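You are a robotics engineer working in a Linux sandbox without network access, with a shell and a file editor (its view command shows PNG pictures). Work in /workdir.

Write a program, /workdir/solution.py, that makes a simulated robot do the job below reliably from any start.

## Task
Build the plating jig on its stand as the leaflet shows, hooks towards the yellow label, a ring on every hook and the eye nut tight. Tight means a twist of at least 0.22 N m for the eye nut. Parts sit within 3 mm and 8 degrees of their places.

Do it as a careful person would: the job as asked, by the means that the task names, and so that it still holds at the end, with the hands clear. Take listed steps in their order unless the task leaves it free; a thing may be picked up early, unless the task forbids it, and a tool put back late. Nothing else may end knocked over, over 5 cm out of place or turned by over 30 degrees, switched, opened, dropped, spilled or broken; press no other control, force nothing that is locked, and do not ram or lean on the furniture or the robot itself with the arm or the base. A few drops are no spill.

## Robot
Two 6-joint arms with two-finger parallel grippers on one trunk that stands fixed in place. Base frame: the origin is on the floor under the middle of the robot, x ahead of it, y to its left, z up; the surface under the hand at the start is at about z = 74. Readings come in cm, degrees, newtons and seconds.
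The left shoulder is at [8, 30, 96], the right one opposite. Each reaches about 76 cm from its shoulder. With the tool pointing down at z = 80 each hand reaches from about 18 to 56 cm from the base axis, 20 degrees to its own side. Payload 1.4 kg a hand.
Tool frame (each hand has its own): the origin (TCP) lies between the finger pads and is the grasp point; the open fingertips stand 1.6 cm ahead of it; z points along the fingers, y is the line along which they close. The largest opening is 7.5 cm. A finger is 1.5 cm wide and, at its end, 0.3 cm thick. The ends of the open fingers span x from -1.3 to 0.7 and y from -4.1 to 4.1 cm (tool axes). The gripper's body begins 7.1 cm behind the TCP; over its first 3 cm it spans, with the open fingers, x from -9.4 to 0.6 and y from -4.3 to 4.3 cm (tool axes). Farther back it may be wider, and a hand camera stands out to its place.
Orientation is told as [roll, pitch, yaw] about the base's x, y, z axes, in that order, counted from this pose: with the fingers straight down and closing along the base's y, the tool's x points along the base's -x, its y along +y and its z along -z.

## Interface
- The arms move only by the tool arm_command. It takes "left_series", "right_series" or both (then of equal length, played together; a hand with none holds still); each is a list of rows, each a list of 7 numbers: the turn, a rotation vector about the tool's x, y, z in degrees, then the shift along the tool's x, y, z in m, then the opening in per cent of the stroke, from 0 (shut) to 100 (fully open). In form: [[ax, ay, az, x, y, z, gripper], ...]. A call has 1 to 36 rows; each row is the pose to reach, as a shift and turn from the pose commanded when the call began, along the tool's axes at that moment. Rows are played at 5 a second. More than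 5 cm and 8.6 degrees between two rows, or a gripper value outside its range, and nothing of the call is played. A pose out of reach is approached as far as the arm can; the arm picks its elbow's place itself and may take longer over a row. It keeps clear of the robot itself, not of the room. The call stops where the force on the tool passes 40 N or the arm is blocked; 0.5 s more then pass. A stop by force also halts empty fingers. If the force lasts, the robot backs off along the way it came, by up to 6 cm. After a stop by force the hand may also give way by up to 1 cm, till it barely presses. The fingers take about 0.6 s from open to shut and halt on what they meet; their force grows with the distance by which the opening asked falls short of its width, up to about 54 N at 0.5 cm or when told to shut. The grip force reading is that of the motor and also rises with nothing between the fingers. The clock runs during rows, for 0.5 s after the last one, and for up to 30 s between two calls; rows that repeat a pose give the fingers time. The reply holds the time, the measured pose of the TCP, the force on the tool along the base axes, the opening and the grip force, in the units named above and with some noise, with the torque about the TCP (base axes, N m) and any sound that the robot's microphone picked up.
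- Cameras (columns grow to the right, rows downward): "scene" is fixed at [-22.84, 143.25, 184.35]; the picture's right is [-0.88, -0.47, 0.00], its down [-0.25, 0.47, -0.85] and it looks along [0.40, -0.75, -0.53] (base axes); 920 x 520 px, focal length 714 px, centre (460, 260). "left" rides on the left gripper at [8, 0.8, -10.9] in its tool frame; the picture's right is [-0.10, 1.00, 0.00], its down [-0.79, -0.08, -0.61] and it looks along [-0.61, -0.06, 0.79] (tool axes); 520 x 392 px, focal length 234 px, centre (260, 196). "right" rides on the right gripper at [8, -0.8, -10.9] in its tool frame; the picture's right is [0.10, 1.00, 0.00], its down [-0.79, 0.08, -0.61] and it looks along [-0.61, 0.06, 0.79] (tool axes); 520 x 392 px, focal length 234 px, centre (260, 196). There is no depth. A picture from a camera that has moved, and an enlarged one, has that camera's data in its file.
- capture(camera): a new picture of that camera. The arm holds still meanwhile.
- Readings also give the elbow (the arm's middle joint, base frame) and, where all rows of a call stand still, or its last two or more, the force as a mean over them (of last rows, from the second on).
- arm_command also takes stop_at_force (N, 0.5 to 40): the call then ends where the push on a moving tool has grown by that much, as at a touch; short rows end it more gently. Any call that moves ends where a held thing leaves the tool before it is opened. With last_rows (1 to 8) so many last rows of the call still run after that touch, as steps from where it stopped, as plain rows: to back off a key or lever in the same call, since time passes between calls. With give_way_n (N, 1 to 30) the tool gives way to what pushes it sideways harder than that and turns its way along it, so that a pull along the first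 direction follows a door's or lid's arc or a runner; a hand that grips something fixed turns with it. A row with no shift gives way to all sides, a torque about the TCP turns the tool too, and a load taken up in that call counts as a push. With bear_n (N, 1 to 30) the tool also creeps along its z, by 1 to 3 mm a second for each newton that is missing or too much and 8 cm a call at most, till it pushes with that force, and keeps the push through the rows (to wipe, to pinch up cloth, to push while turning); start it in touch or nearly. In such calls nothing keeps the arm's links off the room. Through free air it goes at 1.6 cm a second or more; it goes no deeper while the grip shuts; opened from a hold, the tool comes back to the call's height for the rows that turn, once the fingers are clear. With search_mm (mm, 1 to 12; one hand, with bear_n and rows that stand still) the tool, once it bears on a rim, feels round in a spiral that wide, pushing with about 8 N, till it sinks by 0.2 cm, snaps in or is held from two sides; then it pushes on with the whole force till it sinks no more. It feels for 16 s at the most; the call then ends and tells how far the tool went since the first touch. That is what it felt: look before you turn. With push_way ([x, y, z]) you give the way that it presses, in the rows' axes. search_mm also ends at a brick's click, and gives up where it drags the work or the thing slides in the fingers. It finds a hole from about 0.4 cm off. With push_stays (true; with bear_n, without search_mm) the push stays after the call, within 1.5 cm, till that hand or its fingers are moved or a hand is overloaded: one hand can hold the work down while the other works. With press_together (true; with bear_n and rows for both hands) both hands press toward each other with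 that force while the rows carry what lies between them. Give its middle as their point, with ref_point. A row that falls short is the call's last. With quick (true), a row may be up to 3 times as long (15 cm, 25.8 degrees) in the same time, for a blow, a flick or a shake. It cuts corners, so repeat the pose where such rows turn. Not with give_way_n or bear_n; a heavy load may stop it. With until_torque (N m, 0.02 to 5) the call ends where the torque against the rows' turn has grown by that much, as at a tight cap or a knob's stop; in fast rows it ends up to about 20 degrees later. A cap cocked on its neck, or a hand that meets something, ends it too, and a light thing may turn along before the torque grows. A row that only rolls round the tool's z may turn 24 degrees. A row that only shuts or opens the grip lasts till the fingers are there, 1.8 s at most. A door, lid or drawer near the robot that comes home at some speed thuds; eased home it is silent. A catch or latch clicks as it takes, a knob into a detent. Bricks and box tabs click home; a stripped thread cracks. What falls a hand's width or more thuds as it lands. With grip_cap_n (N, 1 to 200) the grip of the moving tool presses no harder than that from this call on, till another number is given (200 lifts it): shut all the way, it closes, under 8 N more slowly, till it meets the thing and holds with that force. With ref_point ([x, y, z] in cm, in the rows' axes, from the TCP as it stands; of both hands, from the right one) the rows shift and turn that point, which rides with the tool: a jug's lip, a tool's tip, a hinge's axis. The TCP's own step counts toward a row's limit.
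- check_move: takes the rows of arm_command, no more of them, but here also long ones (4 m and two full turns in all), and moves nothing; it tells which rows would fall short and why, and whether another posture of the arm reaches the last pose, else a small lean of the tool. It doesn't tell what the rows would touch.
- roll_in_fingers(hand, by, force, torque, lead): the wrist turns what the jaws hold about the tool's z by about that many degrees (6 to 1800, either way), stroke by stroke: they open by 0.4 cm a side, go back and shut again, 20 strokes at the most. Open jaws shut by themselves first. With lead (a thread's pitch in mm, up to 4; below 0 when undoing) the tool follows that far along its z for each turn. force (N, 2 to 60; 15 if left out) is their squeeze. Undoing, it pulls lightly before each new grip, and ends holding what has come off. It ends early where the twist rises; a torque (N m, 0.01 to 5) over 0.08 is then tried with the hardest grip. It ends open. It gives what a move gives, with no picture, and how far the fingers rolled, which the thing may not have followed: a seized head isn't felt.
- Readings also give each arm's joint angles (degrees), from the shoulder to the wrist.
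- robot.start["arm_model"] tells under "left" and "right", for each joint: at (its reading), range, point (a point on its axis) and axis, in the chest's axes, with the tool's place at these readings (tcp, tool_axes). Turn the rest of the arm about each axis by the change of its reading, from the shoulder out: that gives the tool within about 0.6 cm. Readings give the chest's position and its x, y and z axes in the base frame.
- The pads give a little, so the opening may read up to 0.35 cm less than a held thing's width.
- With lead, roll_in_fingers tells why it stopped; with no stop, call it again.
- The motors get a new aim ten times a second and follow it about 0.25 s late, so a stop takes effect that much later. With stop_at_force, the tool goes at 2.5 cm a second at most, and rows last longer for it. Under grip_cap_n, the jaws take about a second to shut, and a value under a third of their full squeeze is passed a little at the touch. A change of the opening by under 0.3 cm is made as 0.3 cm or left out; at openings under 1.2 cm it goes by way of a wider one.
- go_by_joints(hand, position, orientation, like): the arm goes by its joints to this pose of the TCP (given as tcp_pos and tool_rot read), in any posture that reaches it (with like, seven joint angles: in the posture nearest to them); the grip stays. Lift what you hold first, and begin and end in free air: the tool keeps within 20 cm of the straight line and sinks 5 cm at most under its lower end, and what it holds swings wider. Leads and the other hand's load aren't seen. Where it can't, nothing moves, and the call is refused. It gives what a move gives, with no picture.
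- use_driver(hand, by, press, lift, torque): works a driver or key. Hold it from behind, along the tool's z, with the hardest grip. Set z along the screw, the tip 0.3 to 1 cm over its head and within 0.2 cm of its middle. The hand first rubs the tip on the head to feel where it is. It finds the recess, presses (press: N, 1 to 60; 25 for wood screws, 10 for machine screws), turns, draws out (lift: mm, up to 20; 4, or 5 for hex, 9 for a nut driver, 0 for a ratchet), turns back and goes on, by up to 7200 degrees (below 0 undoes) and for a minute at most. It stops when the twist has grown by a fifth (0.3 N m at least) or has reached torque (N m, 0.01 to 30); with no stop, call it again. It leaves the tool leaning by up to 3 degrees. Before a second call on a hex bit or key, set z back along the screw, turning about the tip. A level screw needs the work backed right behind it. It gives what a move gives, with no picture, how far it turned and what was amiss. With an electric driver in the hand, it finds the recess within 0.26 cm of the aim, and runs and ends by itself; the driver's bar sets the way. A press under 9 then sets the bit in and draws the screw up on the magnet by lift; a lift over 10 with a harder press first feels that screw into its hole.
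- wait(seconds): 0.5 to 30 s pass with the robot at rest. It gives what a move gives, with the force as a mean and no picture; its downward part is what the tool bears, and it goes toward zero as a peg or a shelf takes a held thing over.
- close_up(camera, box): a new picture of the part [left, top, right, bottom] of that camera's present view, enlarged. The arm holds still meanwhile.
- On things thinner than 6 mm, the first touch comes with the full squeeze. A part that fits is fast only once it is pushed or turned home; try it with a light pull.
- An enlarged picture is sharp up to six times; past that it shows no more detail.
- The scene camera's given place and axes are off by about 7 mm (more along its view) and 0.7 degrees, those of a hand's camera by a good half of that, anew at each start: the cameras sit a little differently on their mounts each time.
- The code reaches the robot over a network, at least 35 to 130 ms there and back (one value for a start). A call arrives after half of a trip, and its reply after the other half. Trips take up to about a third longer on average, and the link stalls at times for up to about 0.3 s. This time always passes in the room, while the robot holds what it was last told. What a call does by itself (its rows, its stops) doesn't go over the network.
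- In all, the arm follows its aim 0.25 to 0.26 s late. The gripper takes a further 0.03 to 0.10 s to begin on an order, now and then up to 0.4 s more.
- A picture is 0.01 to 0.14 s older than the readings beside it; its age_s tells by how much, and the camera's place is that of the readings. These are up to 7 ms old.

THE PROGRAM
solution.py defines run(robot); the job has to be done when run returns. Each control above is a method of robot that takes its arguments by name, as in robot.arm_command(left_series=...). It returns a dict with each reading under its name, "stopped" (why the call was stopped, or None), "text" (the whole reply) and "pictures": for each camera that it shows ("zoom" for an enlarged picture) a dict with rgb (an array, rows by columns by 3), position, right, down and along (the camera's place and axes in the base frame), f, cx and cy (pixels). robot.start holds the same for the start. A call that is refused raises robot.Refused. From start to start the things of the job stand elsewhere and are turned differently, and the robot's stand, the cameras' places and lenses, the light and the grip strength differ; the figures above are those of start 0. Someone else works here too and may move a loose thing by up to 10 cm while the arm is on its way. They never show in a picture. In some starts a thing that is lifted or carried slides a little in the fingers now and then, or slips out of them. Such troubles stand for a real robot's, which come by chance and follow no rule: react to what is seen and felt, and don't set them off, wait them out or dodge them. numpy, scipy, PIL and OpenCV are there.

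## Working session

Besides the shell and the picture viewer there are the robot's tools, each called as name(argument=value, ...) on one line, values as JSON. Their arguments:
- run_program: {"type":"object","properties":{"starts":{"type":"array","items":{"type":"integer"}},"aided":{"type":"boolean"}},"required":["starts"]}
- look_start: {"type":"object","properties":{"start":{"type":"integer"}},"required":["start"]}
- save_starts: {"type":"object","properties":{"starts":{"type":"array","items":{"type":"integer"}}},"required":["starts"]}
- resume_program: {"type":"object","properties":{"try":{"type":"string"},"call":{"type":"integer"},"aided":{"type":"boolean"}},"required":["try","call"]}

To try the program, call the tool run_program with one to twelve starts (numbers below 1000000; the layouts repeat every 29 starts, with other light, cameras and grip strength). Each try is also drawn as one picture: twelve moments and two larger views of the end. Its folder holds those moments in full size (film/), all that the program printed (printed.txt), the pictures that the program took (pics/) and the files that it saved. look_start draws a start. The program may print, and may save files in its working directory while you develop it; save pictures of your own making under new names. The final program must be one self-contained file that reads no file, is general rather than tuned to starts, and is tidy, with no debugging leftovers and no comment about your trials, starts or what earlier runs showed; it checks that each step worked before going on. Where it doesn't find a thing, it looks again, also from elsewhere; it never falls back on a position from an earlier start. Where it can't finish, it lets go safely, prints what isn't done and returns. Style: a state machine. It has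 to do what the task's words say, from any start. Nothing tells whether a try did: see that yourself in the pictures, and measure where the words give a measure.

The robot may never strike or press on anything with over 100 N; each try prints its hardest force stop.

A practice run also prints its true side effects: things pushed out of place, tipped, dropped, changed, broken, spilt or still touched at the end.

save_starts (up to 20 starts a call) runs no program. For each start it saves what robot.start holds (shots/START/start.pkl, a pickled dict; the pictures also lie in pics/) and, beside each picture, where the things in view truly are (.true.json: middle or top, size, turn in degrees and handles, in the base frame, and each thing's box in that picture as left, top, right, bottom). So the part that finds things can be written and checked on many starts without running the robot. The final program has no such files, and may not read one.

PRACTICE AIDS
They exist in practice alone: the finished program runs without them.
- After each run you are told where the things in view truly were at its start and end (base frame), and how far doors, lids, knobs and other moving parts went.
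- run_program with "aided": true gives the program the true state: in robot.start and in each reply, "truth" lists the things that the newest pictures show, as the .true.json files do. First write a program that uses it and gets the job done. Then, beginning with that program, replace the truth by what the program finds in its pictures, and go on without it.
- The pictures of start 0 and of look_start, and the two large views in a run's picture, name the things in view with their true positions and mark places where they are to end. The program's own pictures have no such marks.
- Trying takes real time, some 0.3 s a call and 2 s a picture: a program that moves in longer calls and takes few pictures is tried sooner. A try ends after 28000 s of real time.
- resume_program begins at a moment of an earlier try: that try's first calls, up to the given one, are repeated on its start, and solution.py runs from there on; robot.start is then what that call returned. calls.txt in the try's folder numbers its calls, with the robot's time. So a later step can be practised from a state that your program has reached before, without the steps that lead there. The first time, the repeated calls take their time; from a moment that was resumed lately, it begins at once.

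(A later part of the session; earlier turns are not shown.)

run_program(starts=[166,167,168,169,170,171,172,173,174,175,176,177], aided=true)

```text
start 166: the program ran to its end; ended at 1334 s after 694 calls; force stops 0; side effects: none; picture: runs/029_start166/film.png
truly, at the start (base frame, cm): spacer tube middle [65.7, 30.2, 77.0], turned 52.0 degrees; hook bar middle [38.2, 48.2, 74.8], turned -78.0 degrees; large ring middle [41.4, -3.7, 77.4], turned -90.0 degrees; large ring middle [45.2, -3.7, 77.4], turned -90.0 degrees; large ring middle [49.4, -3.7, 77.4], turned -90.0 degrees; large ring middle [54.0, -3.7, 77.4], turned -90.0 degrees; spacer tube middle [30.7, 0.9, 77.0], turned 153.0 degrees; hook bar middle [48.1, 50.6, 74.8], turned -90.0 degrees; triangle ring middle [41.2, -11.5, 77.1], turned -90.0 degrees; triangle ring middle [45.4, -11.5, 77.1], turned -90.0 degrees; triangle ring middle [49.6, -11.5, 77.1], turned -90.0 degrees; triangle ring middle [53.8, -11.5, 77.1], turned -90.0 degrees; spacer tube middle [40.8, 17.0, 77.0], turned -92.0 degrees; hook bar middle [56.7, 44.3, 74.8], turned -83.0 degrees; small ring middle [41.0, -19.3, 76.7], turned -90.0 degrees; small ring middle [45.2, -19.3, 76.7], turned -90.0 degrees
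truly, at the end (base frame, cm): spacer tube middle [54.4, 18.5, 78.6], turned 65.0 degrees; hook bar middle [53.4, 18.5, 97.6], turned -93.0 degrees; large ring middle [52.6, 30.6, 80.2], turned 88.0 degrees; large ring middle [52.0, 22.7, 80.1], turned -92.0 degrees; large ring middle [51.5, 6.6, 80.1], turned -93.0 degrees; large ring middle [51.7, 14.6, 80.1], turned -93.0 degrees; spacer tube middle [54.6, 18.5, 86.2], turned -109.0 degrees; hook bar middle [53.4, 18.6, 82.4], turned -93.0 degrees; triangle ring middle [52.3, 22.3, 87.5], turned 89.0 degrees; triangle ring middle [51.7, 14.3, 87.5], turned 89.0 degrees; triangle ring middle [52.5, 30.3, 87.5], turned 89.0 degrees; triangle ring middle [51.1, 6.3, 87.5], turned -87.0 degrees; spacer tube middle [54.4, 18.5, 93.8], turned -33.0 degrees; hook bar middle [53.4, 18.6, 90.0], turned -93.0 degrees; small ring middle [52.3, 22.6, 96.0], turned -92.0 degrees; small ring middle [52.7, 30.6, 96.0], turned -92.0 degrees
[808s] grasp: the small ring is not as it was seen
[1333s] The jig is built.

start 167: the program ran to its end; ended at 1553 s after 781 calls; force stops 0; side effects: none; picture: runs/029_start167/film.png
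truly, at the start (base frame, cm): spacer tube middle [26.0, 14.9, 77.0], turned -107.0 degrees; hook bar middle [29.3, 58.2, 74.8], turned 92.0 degrees; large ring middle [36.4, 1.3, 77.4], turned -90.0 degrees; large ring middle [40.2, 1.3, 77.4], turned -90.0 degrees; large ring middle [44.4, 1.3, 77.4], turned -90.0 degrees; large ring middle [49.0, 1.3, 77.4], turned -90.0 degrees; spacer tube middle [32.8, 33.8, 77.0], turned -144.0 degrees; hook bar middle [38.1, 51.2, 74.8], turned 94.0 degrees; triangle ring middle [36.2, -6.5, 77.1], turned -90.0 degrees; triangle ring middle [40.4, -6.5, 77.1], turned -90.0 degrees; triangle ring middle [44.6, -6.5, 77.1], turned -90.0 degrees; triangle ring middle [48.8, -6.5, 77.1], turned -90.0 degrees; spacer tube middle [26.6, -9.4, 77.0], turned 71.0 degrees; hook bar middle [54.9, 52.6, 74.8], turned 143.0 degrees; small ring middle [36.0, -14.3, 76.7], turned -90.0 degrees; small ring middle [40.2, -14.3, 76.7], turned -90.0 degrees
truly, at the end (base frame, cm): spacer tube middle [49.4, 23.5, 93.8], turned -45.0 degrees; hook bar middle [48.4, 23.6, 90.0], turned -93.0 degrees; large ring middle [46.9, 27.7, 80.1], turned 90.0 degrees; large ring middle [47.7, 35.5, 80.1], turned 88.0 degrees; large ring middle [46.9, 19.7, 80.1], turned -92.0 degrees; large ring middle [46.6, 11.7, 80.2], turned -92.0 degrees; spacer tube middle [49.5, 23.4, 86.2], turned 157.0 degrees; hook bar middle [48.4, 23.6, 82.4], turned -92.0 degrees; triangle ring middle [47.3, 27.2, 87.5], turned 85.0 degrees; triangle ring middle [46.8, 19.6, 88.1], turned 85.0 degrees; triangle ring middle [47.5, 35.6, 88.1], turned 87.0 degrees; triangle ring middle [46.2, 11.3, 87.5], turned -93.0 degrees; spacer tube middle [49.4, 23.5, 78.6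], turned 177.0 degrees; hook bar middle [48.4, 23.5, 97.6], turned -93.0 degrees; small ring middle [47.2, 27.6, 96.0], turned 85.0 degrees; small ring middle [46.4, 11.6, 95.9], turned -92.0 degrees
[96s] reach: the washer does not show before the hand
[1553s] The jig is built.

start 168: the program ran to its end; ended at 1406 s after 737 calls; force stops 0; side effects: none; picture: runs/029_start168/film.png
truly, at the start (base frame, cm): spacer tube middle [38.8, -0.7, 77.0], turned -113.0 degrees; hook bar middle [32.8, 41.2, 74.8], turned -118.0 degrees; large ring middle [41.4, -13.7, 77.4], turned -90.0 degrees; large ring middle [45.2, -13.7, 77.4], turned -90.0 degrees; large ring middle [49.4, -13.7, 77.4], turned -90.0 degrees; large ring middle [54.0, -13.7, 77.4], turned -90.0 degrees; spacer tube middle [36.0, 8.7, 77.0], turned 92.0 degrees; hook bar middle [45.8, 38.4, 74.8], turned -92.0 degrees; triangle ring middle [41.2, -21.5, 77.1], turned -90.0 degrees; triangle ring middle [45.4, -21.5, 77.1], turned -90.0 degrees; triangle ring middle [49.6, -21.5, 77.1], turned -90.0 degrees; triangle ring middle [53.8, -21.5, 77.1], turned -90.0 degrees; spacer tube middle [60.1, 18.6, 77.0], turned 142.0 degrees; hook bar middle [75.6, 31.7, 74.8], turned -18.0 degrees; small ring middle [41.0, -29.3, 76.7], turned -90.0 degrees; small ring middle [45.2, -29.3, 76.7], turned -90.0 degrees
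truly, at the end (base frame, cm): spacer tube middle [54.6, 8.5, 93.8], turned -19.0 degrees; hook bar middle [53.4, 8.5, 90.0], turned -90.0 degrees; large ring middle [52.4, 20.5, 80.2], turned -92.0 degrees; large ring middle [51.5, -3.4, 80.1], turned -92.0 degrees; large ring middle [52.0, 12.5, 80.1], turned -91.0 degrees; large ring middle [52.0, 4.5, 80.1], turned -92.0 degrees; spacer tube middle [54.4, 8.5, 86.2], turned 171.0 degrees; hook bar middle [53.3, 8.5, 82.4], turned -91.0 degrees; triangle ring middle [52.1, 12.5, 88.1], turned -91.0 degrees; triangle ring middle [52.0, 20.9, 87.5], turned -90.0 degrees; triangle ring middle [52.2, 4.5, 88.1], turned -92.0 degrees; triangle ring middle [51.8, -3.8, 87.5], turned -90.0 degrees; spacer tube middle [54.5, 8.6, 78.6], turned -172.0 degrees; hook bar middle [53.4, 8.5, 97.6], turned -92.0 degrees; small ring middle [52.2, 12.5, 96.0], turned -91.0 degrees; small ring middle [52.3, 20.5, 96.0], turned -91.0 degrees
[449s] bring: the arm did not get there: out of its reach
[450s] anchoring the right arm: a move was refused: it found no way there; nothing moved
[452s] bring: the arm did not get there: out of its reach
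[453s] anchoring the right arm: a move was refused: it found no way there; nothing moved
[850s] grasp: the small ring is not as it was seen
[862s] grasp: the small ring is not as it was seen
[877s] grasp: the small ring is not as it was seen
[892s] grasp: the small ring is not as it was seen
[1406s] The jig is built.

start 169: the program ran to its end; ended at 1436 s after 777 calls; force stops 0; side effects: none; picture: runs/029_start169/film.png
truly, at the start (base frame, cm): spacer tube middle [34.6, 42.5, 77.0], turned -4.0 degrees; hook bar middle [43.9, 37.5, 74.8], turned -86.0 degrees; large ring middle [46.4, -13.7, 77.4], turned -90.0 degrees; large ring middle [50.2, -13.7, 77.4], turned -90.0 degrees; large ring middle [54.4, -13.7, 77.4], turned -90.0 degrees; large ring middle [59.0, -13.7, 77.4], turned -90.0 degrees; spacer tube middle [36.0, 26.8, 77.0], turned 144.0 degrees; hook bar middle [51.9, 35.1, 74.8], turned -89.0 degrees; triangle ring middle [46.2, -21.5, 77.1], turned -90.0 degrees; triangle ring middle [50.4, -21.5, 77.1], turned -90.0 degrees; triangle ring middle [54.6, -21.5, 77.1], turned -90.0 degrees; triangle ring middle [58.8, -21.5, 77.1], turned -90.0 degrees; spacer tube middle [44.2, 8.8, 77.0], turned -109.0 degrees; hook bar middle [77.5, 39.1, 74.8], turned -97.0 degrees; small ring middle [46.0, -29.3, 76.7], turned -90.0 degrees; small ring middle [50.2, -29.3, 76.7], turned -90.0 degrees
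truly, at the end (base frame, cm): spacer tube middle [59.4, 8.5, 93.8], turned -97.0 degrees; hook bar middle [58.4, 8.5, 97.6], turned -91.0 degrees; large ring middle [57.3, 20.5, 80.1], turned -91.0 degrees; large ring middle [57.0, 12.5, 80.2], turned -91.0 degrees; large ring middle [56.8, -3.5, 80.2], turned -93.0 degrees; large ring middle [56.9, 4.6, 80.2], turned -92.0 degrees; spacer tube middle [59.5, 8.4, 86.2], turned -162.0 degrees; hook bar middle [58.3, 8.6, 90.0], turned -91.0 degrees; triangle ring middle [57.2, 20.3, 87.5], turned 91.0 degrees; triangle ring middle [56.7, -3.8, 87.5], turned 87.0 degrees; triangle ring middle [57.1, 12.6, 88.1], turned 86.0 degrees; triangle ring middle [56.8, 4.6, 88.1], turned -91.0 degrees; spacer tube middle [59.4, 8.5, 78.6], turned -67.0 degrees; hook bar middle [58.3, 8.5, 82.4], turned -91.0 degrees; small ring middle [57.3, 20.5, 95.9], turned 85.0 degrees; small ring middle [56.5, -3.4, 95.9], turned 88.0 degrees
[101s] grasp: the bar is not between the fingers
[120s] grasp: the bar is not between the fingers
[127s] grasp: the bar is not as it was seen
[141s] grasp: the bar is not between the fingers
[149s] grasp: the bar is not as it was seen
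[805s] grasp: the small ring is not as it was seen
[920s] hang: the small ring does not show before its hook
[923s] hang: the small ring does not show before its hook
[938s] hang: the small ring did not go over its hook
[950s] hang: the small ring does not show before its hook
[954s] hang: the small ring does not show before its hook
[964s] hang: a pose is out of reach
[964s] backing out: a pose is out of reach
[984s] reach: the small ring does not show before the hand
[1001s] reach: the small ring does not show before the hand
[1018s] grasp: the small ring is not as it was seen
[1436s] Not done: 1 x small ring

start 170: the program ran to its end; ended at 1452 s after 812 calls; force stops 0; side effects: none; picture: runs/029_start170/film.png
truly, at the start (base frame, cm): spacer tube middle [54.0, 39.3, 77.0], turned 128.0 degrees; hook bar middle [37.6, 51.2, 74.8], turned 90.0 degrees; large ring middle [41.4, -8.7, 77.4], turned -90.0 degrees; large ring middle [45.2, -8.7, 77.4], turned -90.0 degrees; large ring middle [49.4, -8.7, 77.4], turned -90.0 degrees; large ring middle [54.0, -8.7, 77.4], turned -90.0 degrees; spacer tube middle [29.9, 45.1, 77.0], turned 81.0 degrees; hook bar middle [46.4, 35.2, 74.8], turned -95.0 degrees; triangle ring middle [41.2, -16.5, 77.1], turned -90.0 degrees; triangle ring middle [45.4, -16.5, 77.1], turned -90.0 degrees; triangle ring middle [49.6, -16.5, 77.1], turned -90.0 degrees; triangle ring middle [53.8, -16.5, 77.1], turned -90.0 degrees; spacer tube middle [54.3, -0.5, 77.0], turned 173.0 degrees; hook bar middle [65.4, 26.9, 74.8], turned -12.0 degrees; small ring middle [41.0, -24.3, 76.7], turned -90.0 degrees; small ring middle [45.2, -24.3, 76.7], turned -90.0 degrees
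truly, at the end (base frame, cm): spacer tube middle [54.4, 13.5, 86.2], turned 95.0 degrees; hook bar middle [53.4, 13.6, 97.6], turned -95.0 degrees; large ring middle [52.2, 25.6, 80.1], turned -91.0 degrees; large ring middle [51.8, 1.5, 80.1], turned -93.0 degrees; large ring middle [52.0, 17.5, 80.2], turned -91.0 degrees; large ring middle [51.8, 9.5, 80.2], turned -93.0 degrees; spacer tube middle [54.5, 13.5, 93.8], turned -18.0 degrees; hook bar middle [53.4, 13.5, 82.4], turned -91.0 degrees; triangle ring middle [51.6, 16.9, 87.5], turned 93.0 degrees; triangle ring middle [51.0, 24.9, 87.5], turned 92.0 degrees; triangle ring middle [52.5, 9.4, 88.1], turned -88.0 degrees; triangle ring middle [52.8, 1.0, 87.5], turned -82.0 degrees; spacer tube middle [54.4, 13.5, 78.6], turned 175.0 degrees; hook bar middle [53.4, 13.4, 90.0], turned -85.0 degrees; small ring middle [52.3, 17.7, 96.0], turned -94.0 degrees; small ring middle [51.0, 1.7, 96.0], turned -96.0 degrees
[951s] grasp: the small ring is not as it was seen
[962s] grasp: the small ring is not as it was seen
[1451s] The jig is built.

start 171: the program ran to its end; ended at 1530 s after 806 calls; force stops 0; side effects: none; picture: runs/029_start171/film.png
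truly, at the start (base frame, cm): spacer tube middle [35.4, 17.9, 77.0], turned -103.0 degrees; hook bar middle [30.8, 60.6, 74.8], turned -105.0 degrees; large ring middle [36.4, 1.3, 77.4], turned -90.0 degrees; large ring middle [40.2, 1.3, 77.4], turned -90.0 degrees; large ring middle [44.4, 1.3, 77.4], turned -90.0 degrees; large ring middle [49.0, 1.3, 77.4], turned -90.0 degrees; spacer tube middle [47.8, 39.5, 77.0], turned -158.0 degrees; hook bar middle [69.9, 52.1, 74.8], turned 127.0 degrees; triangle ring middle [36.2, -6.5, 77.1], turned -90.0 degrees; triangle ring middle [40.4, -6.5, 77.1], turned -90.0 degrees; triangle ring middle [44.6, -6.5, 77.1], turned -90.0 degrees; triangle ring middle [48.8, -6.5, 77.1], turned -90.0 degrees; spacer tube middle [28.8, 19.8, 77.0], turned -93.0 degrees; hook bar middle [49.9, 56.4, 74.8], turned 112.0 degrees; small ring middle [36.0, -14.3, 76.7], turned -90.0 degrees; small ring middle [40.2, -14.3, 76.7], turned -90.0 degrees
truly, at the end (base frame, cm): spacer tube middle [49.5, 23.5, 93.8], turned -32.0 degrees; hook bar middle [48.3, 23.5, 82.4], turned -92.0 degrees; large ring middle [46.4, 11.5, 80.1], turned -92.0 degrees; large ring middle [47.2, 35.5, 80.1], turned 62.0 degrees; large ring middle [47.0, 19.6, 80.1], turned -93.0 degrees; large ring middle [47.0, 27.5, 80.2], turned -91.0 degrees; spacer tube middle [49.6, 23.5, 78.6], turned -120.0 degrees; hook bar middle [48.4, 23.5, 90.0], turned -92.0 degrees; triangle ring middle [46.8, 19.6, 88.1], turned 89.0 degrees; triangle ring middle [47.3, 27.5, 88.1], turned -92.0 degrees; triangle ring middle [47.4, 35.2, 87.5], turned 83.0 degrees; triangle ring middle [46.7, 11.2, 87.5], turned -94.0 degrees; spacer tube middle [49.5, 23.5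, 86.2], turned -23.0 degrees; hook bar middle [48.4, 23.5, 97.6], turned -91.0 degrees; small ring middle [46.9, 27.6, 96.0], turned 90.0 degrees; small ring middle [47.3, 35.5, 96.0], turned -94.0 degrees
[755s] going to look: there is no free way
[980s] grasp: the small ring is not as it was seen
[1529s] The jig is built.

start 172: the program ran to its end; ended at 1451 s after 787 calls; force stops 0; side effects: none; picture: runs/029_start172/film.png
truly, at the start (base frame, cm): spacer tube middle [65.1, 30.2, 77.0], turned -113.0 degrees; hook bar middle [33.6, 41.2, 74.8], turned -106.0 degrees; large ring middle [41.4, -3.7, 77.4], turned -90.0 degrees; large ring middle [45.2, -3.7, 77.4], turned -90.0 degrees; large ring middle [49.4, -3.7, 77.4], turned -90.0 degrees; large ring middle [54.0, -3.7, 77.4], turned -90.0 degrees; spacer tube middle [42.2, 2.2, 77.0], turned -11.0 degrees; hook bar middle [44.6, 42.9, 74.8], turned -88.0 degrees; triangle ring middle [41.2, -11.5, 77.1], turned -90.0 degrees; triangle ring middle [45.4, -11.5, 77.1], turned -90.0 degrees; triangle ring middle [49.6, -11.5, 77.1], turned -90.0 degrees; triangle ring middle [53.8, -11.5, 77.1], turned -90.0 degrees; spacer tube middle [46.1, 14.2, 77.0], turned -136.0 degrees; hook bar middle [61.9, 56.9, 74.8], turned -134.0 degrees; small ring middle [41.0, -19.3, 76.7], turned -90.0 degrees; small ring middle [45.2, -19.3, 76.7], turned -90.0 degrees
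truly, at the end (base frame, cm): spacer tube middle [54.5, 18.5, 93.8], turned -51.0 degrees; hook bar middle [53.4, 18.5, 97.6], turned -91.0 degrees; large ring middle [51.5, 30.4, 80.2], turned 92.0 degrees; large ring middle [51.7, 22.4, 80.2], turned -90.0 degrees; large ring middle [52.5, 6.5, 80.1], turned -91.0 degrees; large ring middle [52.2, 14.4, 80.2], turned -90.0 degrees; spacer tube middle [54.5, 18.5, 78.6], turned 71.0 degrees; hook bar middle [53.3, 18.5, 82.4], turned -88.0 degrees; triangle ring middle [52.2, 30.9, 87.5], turned -93.0 degrees; triangle ring middle [51.9, 14.2, 87.5], turned 92.0 degrees; triangle ring middle [52.1, 22.3, 87.5], turned 89.0 degrees; triangle ring middle [52.0, 6.2, 87.5], turned -93.0 degrees; spacer tube middle [54.4, 18.5, 86.2], turned -68.0 degrees; hook bar middle [53.4, 18.5, 90.0], turned -91.0 degrees; small ring middle [52.1, 22.6, 96.0], turned -90.0 degrees; small ring middle [52.4, 30.6, 96.0], turned -91.0 degrees
[659s] reach: a pose is out of reach
[1450s] The jig is built.

start 173: the program ran to its end; ended at 1705 s after 837 calls; force stops 0; side effects: none; picture: runs/029_start173/film.png
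truly, at the start (base frame, cm): spacer tube middle [39.6, 34.4, 77.0], turned 10.0 degrees; hook bar middle [31.0, 76.5, 74.8], turned -62.0 degrees; large ring middle [36.4, 21.3, 77.4], turned -90.0 degrees; large ring middle [40.2, 21.3, 77.4], turned -90.0 degrees; large ring middle [44.4, 21.3, 77.4], turned -90.0 degrees; large ring middle [49.0, 21.3, 77.4], turned -90.0 degrees; spacer tube middle [28.7, 15.3, 77.0], turned 37.0 degrees; hook bar middle [47.5, 82.7, 74.8], turned -88.0 degrees; triangle ring middle [36.2, 13.5, 77.1], turned -90.0 degrees; triangle ring middle [40.4, 13.5, 77.1], turned -90.0 degrees; triangle ring middle [44.6, 13.5, 77.1], turned -90.0 degrees; triangle ring middle [48.8, 13.5, 77.1], turned -90.0 degrees; spacer tube middle [58.9, 45.3, 77.0], turned -141.0 degrees; hook bar middle [66.2, 71.5, 74.8], turned 45.0 degrees; small ring middle [36.0, 5.7, 76.7], turned -90.0 degrees; small ring middle [40.2, 5.7, 76.7], turned -90.0 degrees
truly, at the end (base frame, cm): spacer tube middle [49.4, 43.5, 86.2], turned -41.0 degrees; hook bar middle [48.4, 43.5, 90.0], turned -89.0 degrees; large ring middle [46.8, 39.5, 80.2], turned -89.0 degrees; large ring middle [46.9, 47.5, 80.2], turned 91.0 degrees; large ring middle [47.1, 55.6, 80.1], turned -91.0 degrees; large ring middle [46.9, 31.5, 80.1], turned -90.0 degrees; spacer tube middle [49.5, 43.5, 93.8], turned 129.0 degrees; hook bar middle [48.4, 43.6, 97.6], turned -93.0 degrees; triangle ring middle [46.7, 55.5, 88.1], turned 92.0 degrees; triangle ring middle [47.3, 31.1, 87.5], turned 94.0 degrees; triangle ring middle [46.9, 47.5, 88.1], turned 93.0 degrees; triangle ring middle [46.9, 39.5, 88.1], turned -90.0 degrees; spacer tube middle [49.5, 43.5, 78.6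], turned 148.0 degrees; hook bar middle [48.3, 43.5, 82.4], turned -90.0 degrees; small ring middle [46.8, 39.7, 96.0], turned 86.0 degrees; small ring middle [47.6, 55.7, 96.0], turned 86.0 degrees
[772s] going to look: the arm did not get there: out of its reach
[776s] grasp: the triangle ring is not as it was seen
[1332s] reach: the small ring does not show before the hand
[1705s] Not done: 1 x small ring

start 174: the program ran to its end; ended at 1478 s after 796 calls; force stops 0; side effects: none; picture: runs/029_start174/film.png
truly, at the start (base frame, cm): spacer tube middle [46.6, 21.9, 77.0], turned 49.0 degrees; hook bar middle [36.0, 34.7, 74.8], turned -101.0 degrees; large ring middle [46.4, -13.7, 77.4], turned -90.0 degrees; large ring middle [50.2, -13.7, 77.4], turned -90.0 degrees; large ring middle [54.4, -13.7, 77.4], turned -90.0 degrees; large ring middle [59.0, -13.7, 77.4], turned -90.0 degrees; spacer tube middle [66.3, -5.4, 77.0], turned -152.0 degrees; hook bar middle [50.9, 41.0, 74.8], turned 101.0 degrees; triangle ring middle [46.2, -21.5, 77.1], turned -90.0 degrees; triangle ring middle [50.4, -21.5, 77.1], turned -90.0 degrees; triangle ring middle [54.6, -21.5, 77.1], turned -90.0 degrees; triangle ring middle [58.8, -21.5, 77.1], turned -90.0 degrees; spacer tube middle [41.3, -6.6, 77.0], turned 170.0 degrees; hook bar middle [71.5, 35.9, 74.8], turned -39.0 degrees; small ring middle [46.0, -29.3, 76.7], turned -90.0 degrees; small ring middle [50.2, -29.3, 76.7], turned -90.0 degrees
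truly, at the end (base frame, cm): spacer tube middle [59.5, 8.4, 93.8], turned 83.0 degrees; hook bar middle [58.3, 8.5, 82.4], turned -91.0 degrees; large ring middle [57.2, 20.5, 80.2], turned -92.0 degrees; large ring middle [57.2, 12.5, 80.2], turned -91.0 degrees; large ring middle [56.6, -3.5, 80.1], turned -92.0 degrees; large ring middle [56.8, 4.6, 80.1], turned -92.0 degrees; spacer tube middle [59.6, 8.5, 78.6], turned -143.0 degrees; hook bar middle [58.4, 8.6, 90.0], turned -93.0 degrees; triangle ring middle [57.6, 20.3, 87.5], turned 90.0 degrees; triangle ring middle [56.5, -3.8, 87.5], turned 87.0 degrees; triangle ring middle [56.9, 4.7, 88.1], turned -93.0 degrees; triangle ring middle [57.2, 12.6, 88.1], turned 86.0 degrees; spacer tube middle [59.5, 8.4, 86.2], turned -103.0 degrees; hook bar middle [58.4, 8.5, 97.6], turned -92.0 degrees; small ring middle [47.2, 12.9, 74.2], turned -47.0 degrees; small ring middle [56.6, -3.4, 95.9], turned 77.0 degrees
[556s] reach: the triangle ring does not show before the hand
[1050s] hang: the small ring does not show before its hook
[1053s] hang: the small ring does not show before its hook
[1057s] hang: the small ring does not show before its hook
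[1061s] hang: the small ring does not show before its hook
[1065s] hang: the small ring does not show before its hook
[1068s] hang: the small ring does not show before its hook
[1084s] grasp: the small ring is not as it was seen
[1097s] hang: the small ring does not show before its hook
[1100s] hang: the small ring does not show before its hook
[1478s] Not done: 1 x small ring

start 175: the program ran to its end; ended at 1256 s after 668 calls; force stops 0; side effects: none; picture: runs/029_start175/film.png
truly, at the start (base frame, cm): spacer tube middle [43.3, 19.1, 77.0], turned -101.0 degrees; hook bar middle [34.9, 50.9, 74.8], turned -87.0 degrees; large ring middle [41.4, -3.7, 77.4], turned -90.0 degrees; large ring middle [45.2, -3.7, 77.4], turned -90.0 degrees; large ring middle [49.4, -3.7, 77.4], turned -90.0 degrees; large ring middle [54.0, -3.7, 77.4], turned -90.0 degrees; spacer tube middle [31.0, -3.7, 77.0], turned -154.0 degrees; hook bar middle [46.0, 59.0, 74.8], turned 90.0 degrees; triangle ring middle [41.2, -11.5, 77.1], turned -90.0 degrees; triangle ring middle [45.4, -11.5, 77.1], turned -90.0 degrees; triangle ring middle [49.6, -11.5, 77.1], turned -90.0 degrees; triangle ring middle [53.8, -11.5, 77.1], turned -90.0 degrees; spacer tube middle [30.2, 8.4, 77.0], turned -49.0 degrees; hook bar middle [64.9, 48.2, 74.8], turned -135.0 degrees; small ring middle [41.0, -19.3, 76.7], turned -90.0 degrees; small ring middle [45.2, -19.3, 76.7], turned -90.0 degrees
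truly, at the end (base frame, cm): spacer tube middle [54.5, 18.5, 86.2], turned -121.0 degrees; hook bar middle [53.3, 18.5, 90.0], turned -91.0 degrees; large ring middle [52.4, 30.5, 80.1], turned 91.0 degrees; large ring middle [51.9, 22.7, 80.1], turned -92.0 degrees; large ring middle [51.4, 6.7, 80.1], turned -91.0 degrees; large ring middle [51.9, 14.6, 80.1], turned -90.0 degrees; spacer tube middle [54.5, 18.4, 78.6], turned -47.0 degrees; hook bar middle [53.4, 18.6, 97.6], turned -94.0 degrees; triangle ring middle [51.9, 22.1, 87.5], turned 88.0 degrees; triangle ring middle [51.8, 14.2, 87.4], turned 91.0 degrees; triangle ring middle [52.0, 30.2, 87.5], turned 95.0 degrees; triangle ring middle [51.8, 6.1, 87.5], turned -88.0 degrees; spacer tube middle [54.4, 18.5, 93.8], turned 40.0 degrees; hook bar middle [53.3, 18.6, 82.4], turned -92.0 degrees; small ring middle [52.2, 22.7, 96.0], turned -94.0 degrees; small ring middle [52.9, 30.6, 96.0], turned -95.0 degrees
[752s] grasp: the small ring is not as it was seen
[1256s] The jig is built.

start 176: the program ran to its end; ended at 1401 s after 697 calls; force stops 0; side effects: none; picture: runs/029_start176/film.png
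truly, at the start (base frame, cm): spacer tube middle [23.2, -1.0, 77.0], turned 88.0 degrees; hook bar middle [67.4, 42.9, 74.8], turned 78.0 degrees; large ring middle [36.4, -3.7, 77.4], turned -90.0 degrees; large ring middle [40.2, -3.7, 77.4], turned -90.0 degrees; large ring middle [44.4, -3.7, 77.4], turned -90.0 degrees; large ring middle [49.0, -3.7, 77.4], turned -90.0 degrees; spacer tube middle [34.1, 30.1, 77.0], turned -38.0 degrees; hook bar middle [40.5, 49.0, 74.8], turned 95.0 degrees; triangle ring middle [36.2, -11.5, 77.1], turned -90.0 degrees; triangle ring middle [40.4, -11.5, 77.1], turned -90.0 degrees; triangle ring middle [44.6, -11.5, 77.1], turned -90.0 degrees; triangle ring middle [48.8, -11.5, 77.1], turned -90.0 degrees; spacer tube middle [45.2, 4.5, 77.0], turned 48.0 degrees; hook bar middle [49.2, 42.5, 74.8], turned -86.0 degrees; small ring middle [36.0, -19.3, 76.7], turned -90.0 degrees; small ring middle [40.2, -19.3, 76.7], turned -90.0 degrees
truly, at the end (base frame, cm): spacer tube middle [49.4, 18.5, 86.2], turned -169.0 degrees; hook bar middle [48.3, 18.6, 97.6], turned -92.0 degrees; large ring middle [47.7, 30.7, 80.1], turned 87.0 degrees; large ring middle [46.8, 14.7, 80.1], turned -87.0 degrees; large ring middle [46.3, 6.7, 80.1], turned -91.0 degrees; large ring middle [47.2, 22.7, 80.2], turned -93.0 degrees; spacer tube middle [49.4, 18.5, 93.8], turned 32.0 degrees; hook bar middle [48.3, 18.6, 90.0], turned -94.0 degrees; triangle ring middle [47.3, 22.7, 88.1], turned -92.0 degrees; triangle ring middle [47.8, 30.7, 88.1], turned -95.0 degrees; triangle ring middle [46.7, 14.8, 88.1], turned -93.0 degrees; triangle ring middle [46.1, 6.4, 87.5], turned -92.0 degrees; spacer tube middle [49.5, 18.6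, 78.6], turned 116.0 degrees; hook bar middle [48.4, 18.6, 82.4], turned -94.0 degrees; small ring middle [47.0, 22.6, 96.0], turned 89.0 degrees; small ring middle [47.2, 30.6, 96.0], turned -96.0 degrees
[97s] grasp: the bar is not as it was seen
[845s] grasp: the small ring is not as it was seen
[862s] grasp: the small ring is not as it was seen
[1401s] The jig is built.

start 177: the program ran to its end; ended at 1371 s after 738 calls; force stops 0; side effects: none; picture: runs/029_start177/film.png
truly, at the start (base frame, cm): spacer tube middle [38.9, -3.3, 77.0], turned -166.0 degrees; hook bar middle [31.2, 43.8, 74.8], turned 73.0 degrees; large ring middle [41.4, -13.7, 77.4], turned -90.0 degrees; large ring middle [45.2, -13.7, 77.4], turned -90.0 degrees; large ring middle [49.4, -13.7, 77.4], turned -90.0 degrees; large ring middle [54.0, -13.7, 77.4], turned -90.0 degrees; spacer tube middle [38.1, 12.9, 77.0], turned 155.0 degrees; hook bar middle [43.7, 49.4, 74.8], turned -90.0 degrees; triangle ring middle [41.2, -21.5, 77.1], turned -90.0 degrees; triangle ring middle [45.4, -21.5, 77.1], turned -90.0 degrees; triangle ring middle [49.6, -21.5, 77.1], turned -90.0 degrees; triangle ring middle [53.8, -21.5, 77.1], turned -90.0 degrees; spacer tube middle [33.4, -17.4, 77.0], turned 158.0 degrees; hook bar middle [61.6, 27.5, 74.8], turned -35.0 degrees; small ring middle [41.0, -29.3, 76.7], turned -90.0 degrees; small ring middle [45.2, -29.3, 76.7], turned -90.0 degrees
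truly, at the end (base frame, cm): spacer tube middle [54.5, 8.5, 86.2], turned -101.0 degrees; hook bar middle [53.4, 8.6, 90.0], turned -91.0 degrees; large ring middle [52.2, 20.5, 80.1], turned 92.0 degrees; large ring middle [51.8, -3.4, 80.1], turned -91.0 degrees; large ring middle [52.0, 12.5, 80.2], turned -91.0 degrees; large ring middle [52.1, 4.6, 80.2], turned -91.0 degrees; spacer tube middle [54.5, 8.5, 93.8], turned -170.0 degrees; hook bar middle [53.4, 8.5, 82.4], turned -91.0 degrees; triangle ring middle [52.1, 12.2, 87.5], turned 88.0 degrees; triangle ring middle [52.2, 20.9, 87.5], turned -92.0 degrees; triangle ring middle [51.5, -3.8, 87.5], turned 84.0 degrees; triangle ring middle [52.0, 4.7, 88.1], turned -91.0 degrees; spacer tube middle [54.4, 8.5, 78.6], turned -147.0 degrees; hook bar middle [53.3, 8.6, 97.6], turned -92.0 degrees; small ring middle [46.2, 21.9, 74.2], turned -73.0 degrees; small ring middle [52.2, 12.6, 96.0], turned -90.0 degrees
[834s] grasp: the small ring is not as it was seen
[923s] hang: the small ring does not show before its hook
[926s] hang: the small ring does not show before its hook
[930s] hang: the small ring does not show before its hook
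[933s] hang: the small ring does not show before its hook
[938s] hang: the small ring does not show before its hook
[941s] hang: the small ring does not show before its hook
[948s] hang: the small ring does not show before its hook
[951s] hang: the small ring does not show before its hook
[955s] hang: the small ring does not show before its hook
[1370s] Not done: 1 x small ring
```

```bash
cd /workdir && cp -r src /tmp/src_029 && for r in 169 173 174 177; do echo == $r; ls runs/029_start$r | head -30 | tr '\n' ' '; echo; grep -n '!!' runs/029_start$r/log.txt | head -30; done; python /tmp/tr.py runs/029_*
```

```text
== 169
calls.txt ck0027.pkl ck0053.pkl ck0063.pkl ck0073.pkl ck0075.pkl ck0085.pkl ck0087.pkl ck0099.pkl ck0113.pkl ck0139.pkl ck0164.pkl ck0188.pkl ck0213.pkl ck0238.pkl ck0240.pkl ck0242.pkl ck0244.pkl ck0247.pkl ck0274.pkl ck0299.pkl ck0323.pkl ck0347.pkl ck0371.pkl ck0405.pkl ck0407.pkl ck0408.pkl ck0409.pkl ck0411.pkl ck0433.pkl 
103:[101s c61] !! grasp: the bar is not between the fingers
119:[120s c71] !! grasp: the bar is not between the fingers
130:[127s c75] !! grasp: the bar is not as it was seen
144:[141s c83] !! grasp: the bar is not between the fingers
155:[149s c87] !! grasp: the bar is not as it was seen
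811:[805s c458] !! grasp: the small ring is not as it was seen
928:[920s c521] !! hang: the small ring does not show before its hook
942:[923s c527] !! hang: the small ring does not show before its hook
970:[938s c541] !! hang: the small ring did not go over its hook
987:[950s c550] !! hang: the small ring does not show before its hook
1001:[954s c556] !! hang: the small ring does not show before its hook
1024:[964s c568] !! hang: a pose is out of reach
1026:[964s c568] !! backing out: a pose is out of reach
1037:[984s c574] !! reach: the small ring does not show before the hand
1049:[1001s c580] !! reach: the small ring does not show before the hand
1062:[1018s c586] !! grasp: the small ring is not as it was seen
1410:[1436s c774] !! Not done: 1 x small ring
== 173
calls.txt ck0038.pkl ck0066.pkl ck0078.pkl ck0092.pkl ck0104.pkl ck0128.pkl ck0155.pkl ck0178.pkl ck0199.pkl ck0224.pkl ck0226.pkl ck0227.pkl ck0228.pkl ck0230.pkl ck0255.pkl ck0277.pkl ck0299.pkl ck0320.pkl ck0348.pkl ck0375.pkl ck0377.pkl ck0378.pkl ck0445.pkl ck0447.pkl ck0448.pkl ck0475.pkl ck0478.pkl ck0479.pkl ck0480.pkl 
677:[772s c394] !! going to look: the arm did not get there: out of its reach
684:[776s c398] !! grasp: the triangle ring is not as it was seen
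1155:[1332s c677] !! reach: the small ring does not show before the hand
1444:[1705s c834] !! Not done: 1 x small ring
== 174
calls.txt ck0028.pkl ck0060.pkl ck0072.pkl ck0086.pkl ck0111.pkl ck0136.pkl ck0160.pkl ck0184.pkl ck0209.pkl ck0211.pkl ck0213.pkl ck0215.pkl ck0218.pkl ck0243.pkl ck0258.pkl ck0283.pkl ck0307.pkl ck0312.pkl ck0335.pkl ck0361.pkl ck0398.pkl ck0400.pkl ck0401.pkl ck0430.pkl ck0432.pkl ck0433.pkl ck0434.pkl ck0436.pkl ck0459.pkl 
529:[556s c312] !! reach: the triangle ring does not show before the hand
1015:[1050s c584] !! hang: the small ring does not show before its hook
1025:[1053s c588] !! hang: the small ring does not show before its hook
1035:[1057s c592] !! hang: the small ring does not show before its hook
1045:[1061s c596] !! hang: the small ring does not show before its hook
1055:[1065s c600] !! hang: the small ring does not show before its hook
1065:[1068s c604] !! hang: the small ring does not show before its hook
1077:[1084s c609] !! grasp: the small ring is not as it was seen
1088:[1097s c614] !! hang: the small ring does not show before its hook
1098:[1100s c618] !! hang: the small ring does not show before its hook
1401:[1478s c793] !! Not done: 1 x small ring
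== 177
calls.txt ck0063.pkl ck0088.pkl ck0113.pkl ck0137.pkl ck0164.pkl ck0188.pkl ck0212.pkl ck0214.pkl ck0215.pkl ck0217.pkl ck0220.pkl ck0244.pkl ck0258.pkl ck0282.pkl ck0308.pkl ck0333.pkl ck0358.pkl ck0383.pkl ck0385.pkl ck0387.pkl ck0390.pkl ck0392.pkl ck0415.pkl ck0430.pkl ck0450.pkl ck0473.pkl ck0475.pkl ck0503.pkl ck0557.pkl 
816:[834s c475] !! grasp: the small ring is not as it was seen
889:[923s c516] !! hang: the small ring does not show before its hook
899:[926s c520] !! hang: the small ring does not show before its hook
909:[930s c524] !! hang: the small ring does not show before its hook
919:[933s c528] !! hang: the small ring does not show before its hook
929:[938s c532] !! hang: the small ring does not show before its hook
939:[941s c536] !! hang: the small ring does not show before its hook
949:[948s c540] !! hang: the small ring does not show before its hook
959:[951s c544] !! hang: the small ring does not show before its hook
969:[955s c548] !! hang: the small ring does not show before its hook
1318:[1370s c735] !! Not done: 1 x small ring
start166 [-3.0, -3.0, -3.0]
     la-12: x+0.16/+0.21 y+0/-0 t26 | la-4: x-0.06/+0.05 y+0/-0 t29 | la+4: x-0.19/-0.04 y+1/+1 t27 | la+12: x-0.00/+0.06 y+1/+2 t60
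     tr-12: x-0.23/-0.13 y+6/+1 t119 | tr-4: x-0.05/-0.01 y+2/+4 t117 | tr+4: x+0.13/+0.28 y+2/+1 t118 | tr+12: x-0.08/+0.06 y+2/+1 t121
     sm+4: x+0.12/+0.12 y+1/+0 t35 | sm+12: x+0.10/+0.03 y+1/+2 t58
start167 [-2.0, -3.0, -3.0]
     la-12: x+0.04/+0.16 y+0/-0 t17 | la-4: x+0.06/+0.19 y+0/-0 t41 | la+4: x-0.21/-0.12 y+2/+2 t69 | la+12: x+0.31/+0.19 y+0/+1 t67
     tr-12: x-0.13/-0.04 y+0/+2 t119 | tr-4: x+0.04/+0.09 y-2/-2 t1 | tr+4: x+0.14/+0.16 y-2/-3 t118 | tr+12: x-0.10/-0.08 y+0/-1 t1
     sm-12: x+0.06/+0.03 y+1/-0 t71 | sm+4: x+0.02/+0.07 y-2/+0 t60
start168 [-1.0, 0.0, -2.0]
     la-12: x-0.26/-0.03 y-1/-0 t42 | la-4: x+0.10/+0.27 y-1/-1 t45 | la+4: x-0.04/+0.05 y+0/+0 t18 | la+12: x+0.22/+0.22 y-1/-1 t33
     tr-12: x-0.17/-0.08 y+0/+0 t123 | tr-4: x+0.23/+0.16 y-2/-9 t2 | tr+4: x+0.13/+0.20 y-1/+2 t2 | tr+12: x+0.03/-0.00 y+0/-1 t118
     sm+4: x+0.09/+0.09 y+1/+1 t13 | sm+12: x-0.09/-0.01 y+1/+1 t62
start169 [-1.0, -1.0, -1.0]
     la-12: x+0.04/+0.17 y-2/-1 t28 | la-4: x-0.00/+0.12 y-1/-1 t16 | la+4: x-0.04/+0.06 y+0/-0 t14 | la+12: x+0.12/+0.12 y+0/+1 t18
     tr-12: x-0.05/+0.13 y-2/-4 t119 | tr-4: x-0.10/-0.01 y+0/-6 t2 | tr+4: x+0.06/+0.24 y-3/-1 t1 | tr+12: x+0.02/+0.03 y+2/+4 t122
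     sm-12: x-0.26/-0.15 y-1/-0 t72 | sm+12: x+0.12/+0.02 y-4/-3 t108
start170 [-1.0, 5.0, -5.0]
     la-12: x+0.04/+0.17 y-2/-2 t45 | la-4: x-0.10/+0.04 y-2/-2 t34 | la+4: x-0.04/+0.00 y+0/-0 t12 | la+12: x+0.02/+0.02 y+0/+1 t94
     tr-12: x-0.25/+0.02 y+3/-1 t121 | tr-4: x+0.18/+0.32 y-3/-0 t2 | tr+4: x-0.06/+0.07 y-2/+0 t121 | tr+12: x+0.04/+0.11 y-3/-3 t119
     sm-12: x+0.07/-0.01 y-1/-1 t79 | sm+4: x-0.03/+0.08 y+1/+1 t13
start171 [-2.0, -2.0, -1.0]
     la-12: x-0.15/-0.10 y+0/-0 t52 | la-4: x+0.17/+0.22 y-1/-1 t38 | la+4: x-0.11/+0.05 y+1/+2 t32 | la+12: x-0.19/-0.02 y-26/-25 t0
     tr-12: x+0.16/+0.04 y-2/-3 t118 | tr-4: x-0.03/+0.07 y+1/+1 t1 | tr+4: x+0.19/+0.17 y+0/-3 t2 | tr+12: x+0.02/+0.14 y-5/-1 t118
     sm+4: x-0.14/-0.07 y+1/+0 t61 | sm+12: x+0.12/-0.00 y-3/+1 t57
start172 [2.0, -1.0, -1.0]
     la-12: x+0.11/+0.13 y-3/-3 t22 | la-4: x+0.09/+0.15 y-2/-2 t8 | la+4: x-0.13/-0.02 y-2/-2 t15 | la+12: x-0.05/+0.08 y+0/-1 t57
     tr-12: x+0.25/+0.18 y-2/+1 t120 | tr-4: x+0.01/+0.05 y+3/+3 t118 | tr+4: x+0.06/+0.17 y+0/+4 t121 | tr+12: x+0.01/+0.05 y-2/+2 t119
     sm+4: x+0.06/+0.03 y+1/+2 t31 | sm+12: x+0.22/+0.06 y+0/+1 t59
start173 [0.0, 1.0, -3.0]
     la-12: x-0.07/-0.04 y+0/-0 t29 | la-4: x-0.17/-0.00 y+1/+1 t77 | la+4: x-0.07/+0.04 y+1/+1 t17 | la+12: x+0.13/+0.22 y-1/-1 t67
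     tr-12: x+0.11/+0.13 y+3/+1 t119 | tr-4: x-0.14/+0.06 y-1/-1 t1 | tr+4: x+0.00/+0.08 y+2/-1 t1 | tr+12: x-0.06/+0.09 y+1/-1 t1
     sm-4: x+0.03/+0.06 y-1/-2 t52 | sm+12: x-0.01/+0.13 y-1/-2 t52
start174 [-1.0, -3.0, -2.0]
     la-12: x-0.16/+0.00 y-1/-1 t29 | la-4: x-0.10/+0.01 y-1/-0 t20 | la+4: x+0.16/+0.20 y+0/-0 t13 | la+12: x+0.02/+0.08 y-1/+0 t15
     tr-12: x+0.18/+0.12 y+0/+1 t118 | tr-4: x+0.13/+0.16 y+0/-2 t2 | tr+4: x+0.02/+0.15 y-1/+1 t1 | tr+12: x+0.02/+0.10 y+3/-6 t121
     sm-12: x+0.05/-0.08 y-11/-3 t71
start175 [-2.0, -1.0, -4.0]
     la-12: x-0.16/-0.12 y+1/+1 t41 | la-4: x+0.07/+0.18 y+2/+1 t27 | la+4: x-0.21/+0.01 y+0/+0 t24 | la+12: x+0.01/+0.14 y+3/+2 t63
     tr-12: x+0.05/+0.08 y+3/-3 t119 | tr-4: x-0.09/+0.05 y+2/+2 t123 | tr+4: x-0.13/+0.16 y-1/+2 t117 | tr+12: x-0.17/-0.01 y+6/-1 t120
     sm+4: x-0.06/-0.01 y+0/+1 t14 | sm+12: x+0.09/+0.04 y-1/+1 t58
start176 [-4.0, -4.0, -2.0]
     la-12: x+0.16/+0.26 y+3/+3 t23 | la-4: x+0.10/+0.16 y+7/+7 t45 | la+4: x-0.06/+0.07 y+1/+1 t28 | la+12: x-0.12/-0.13 y+1/+1 t45
     tr-12: x-0.02/+0.23 y+2/+2 t119 | tr-4: x-0.01/+0.31 y+1/+3 t4 | tr+4: x+0.04/+0.09 y+2/-2 t1 | tr+12: x-0.02/+0.00 y-1/-1 t1
     sm+4: x-0.11/-0.02 y+1/+1 t58 | sm+12: x-0.19/-0.10 y-4/+0 t56
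start177 [-1.0, -1.0, -2.0]
     la-12: x+0.04/+0.08 y+0/+0 t45 | la-4: x+0.20/+0.20 y+0/+0 t38 | la+4: x-0.04/-0.00 y+0/-0 t16 | la+12: x+0.02/-0.04 y+3/+3 t64
     tr-12: x-0.25/-0.12 y-5/-6 t119 | tr-4: x+0.10/+0.01 y+0/-1 t3 | tr+4: x+0.07/+0.08 y-1/+1 t117 | tr+12: x+0.01/+0.03 y-1/+1 t122
     sm+4: x+0.09/+0.15 y+2/-2 t73
large ring inner 24 true x -0.03 0.12 -0.21 0.2 belief 0.08 0.1 corr 0.91
large ring outer 24 true x 0.01 0.14 -0.26 0.31 belief 0.08 0.11 corr 0.82
triangle ring inner 24 true x 0.04 0.1 -0.14 0.23 belief 0.13 0.09 corr 0.52
triangle ring outer 24 true x -0.03 0.13 -0.25 0.25 belief 0.05 0.09 corr 0.69
small ring inner 10 true x 0.01 0.08 -0.14 0.12 belief 0.05 0.07 corr 0.87
small ring outer 12 true x 0.02 0.13 -0.26 0.22 belief -0.01 0.07 corr 0.68
```

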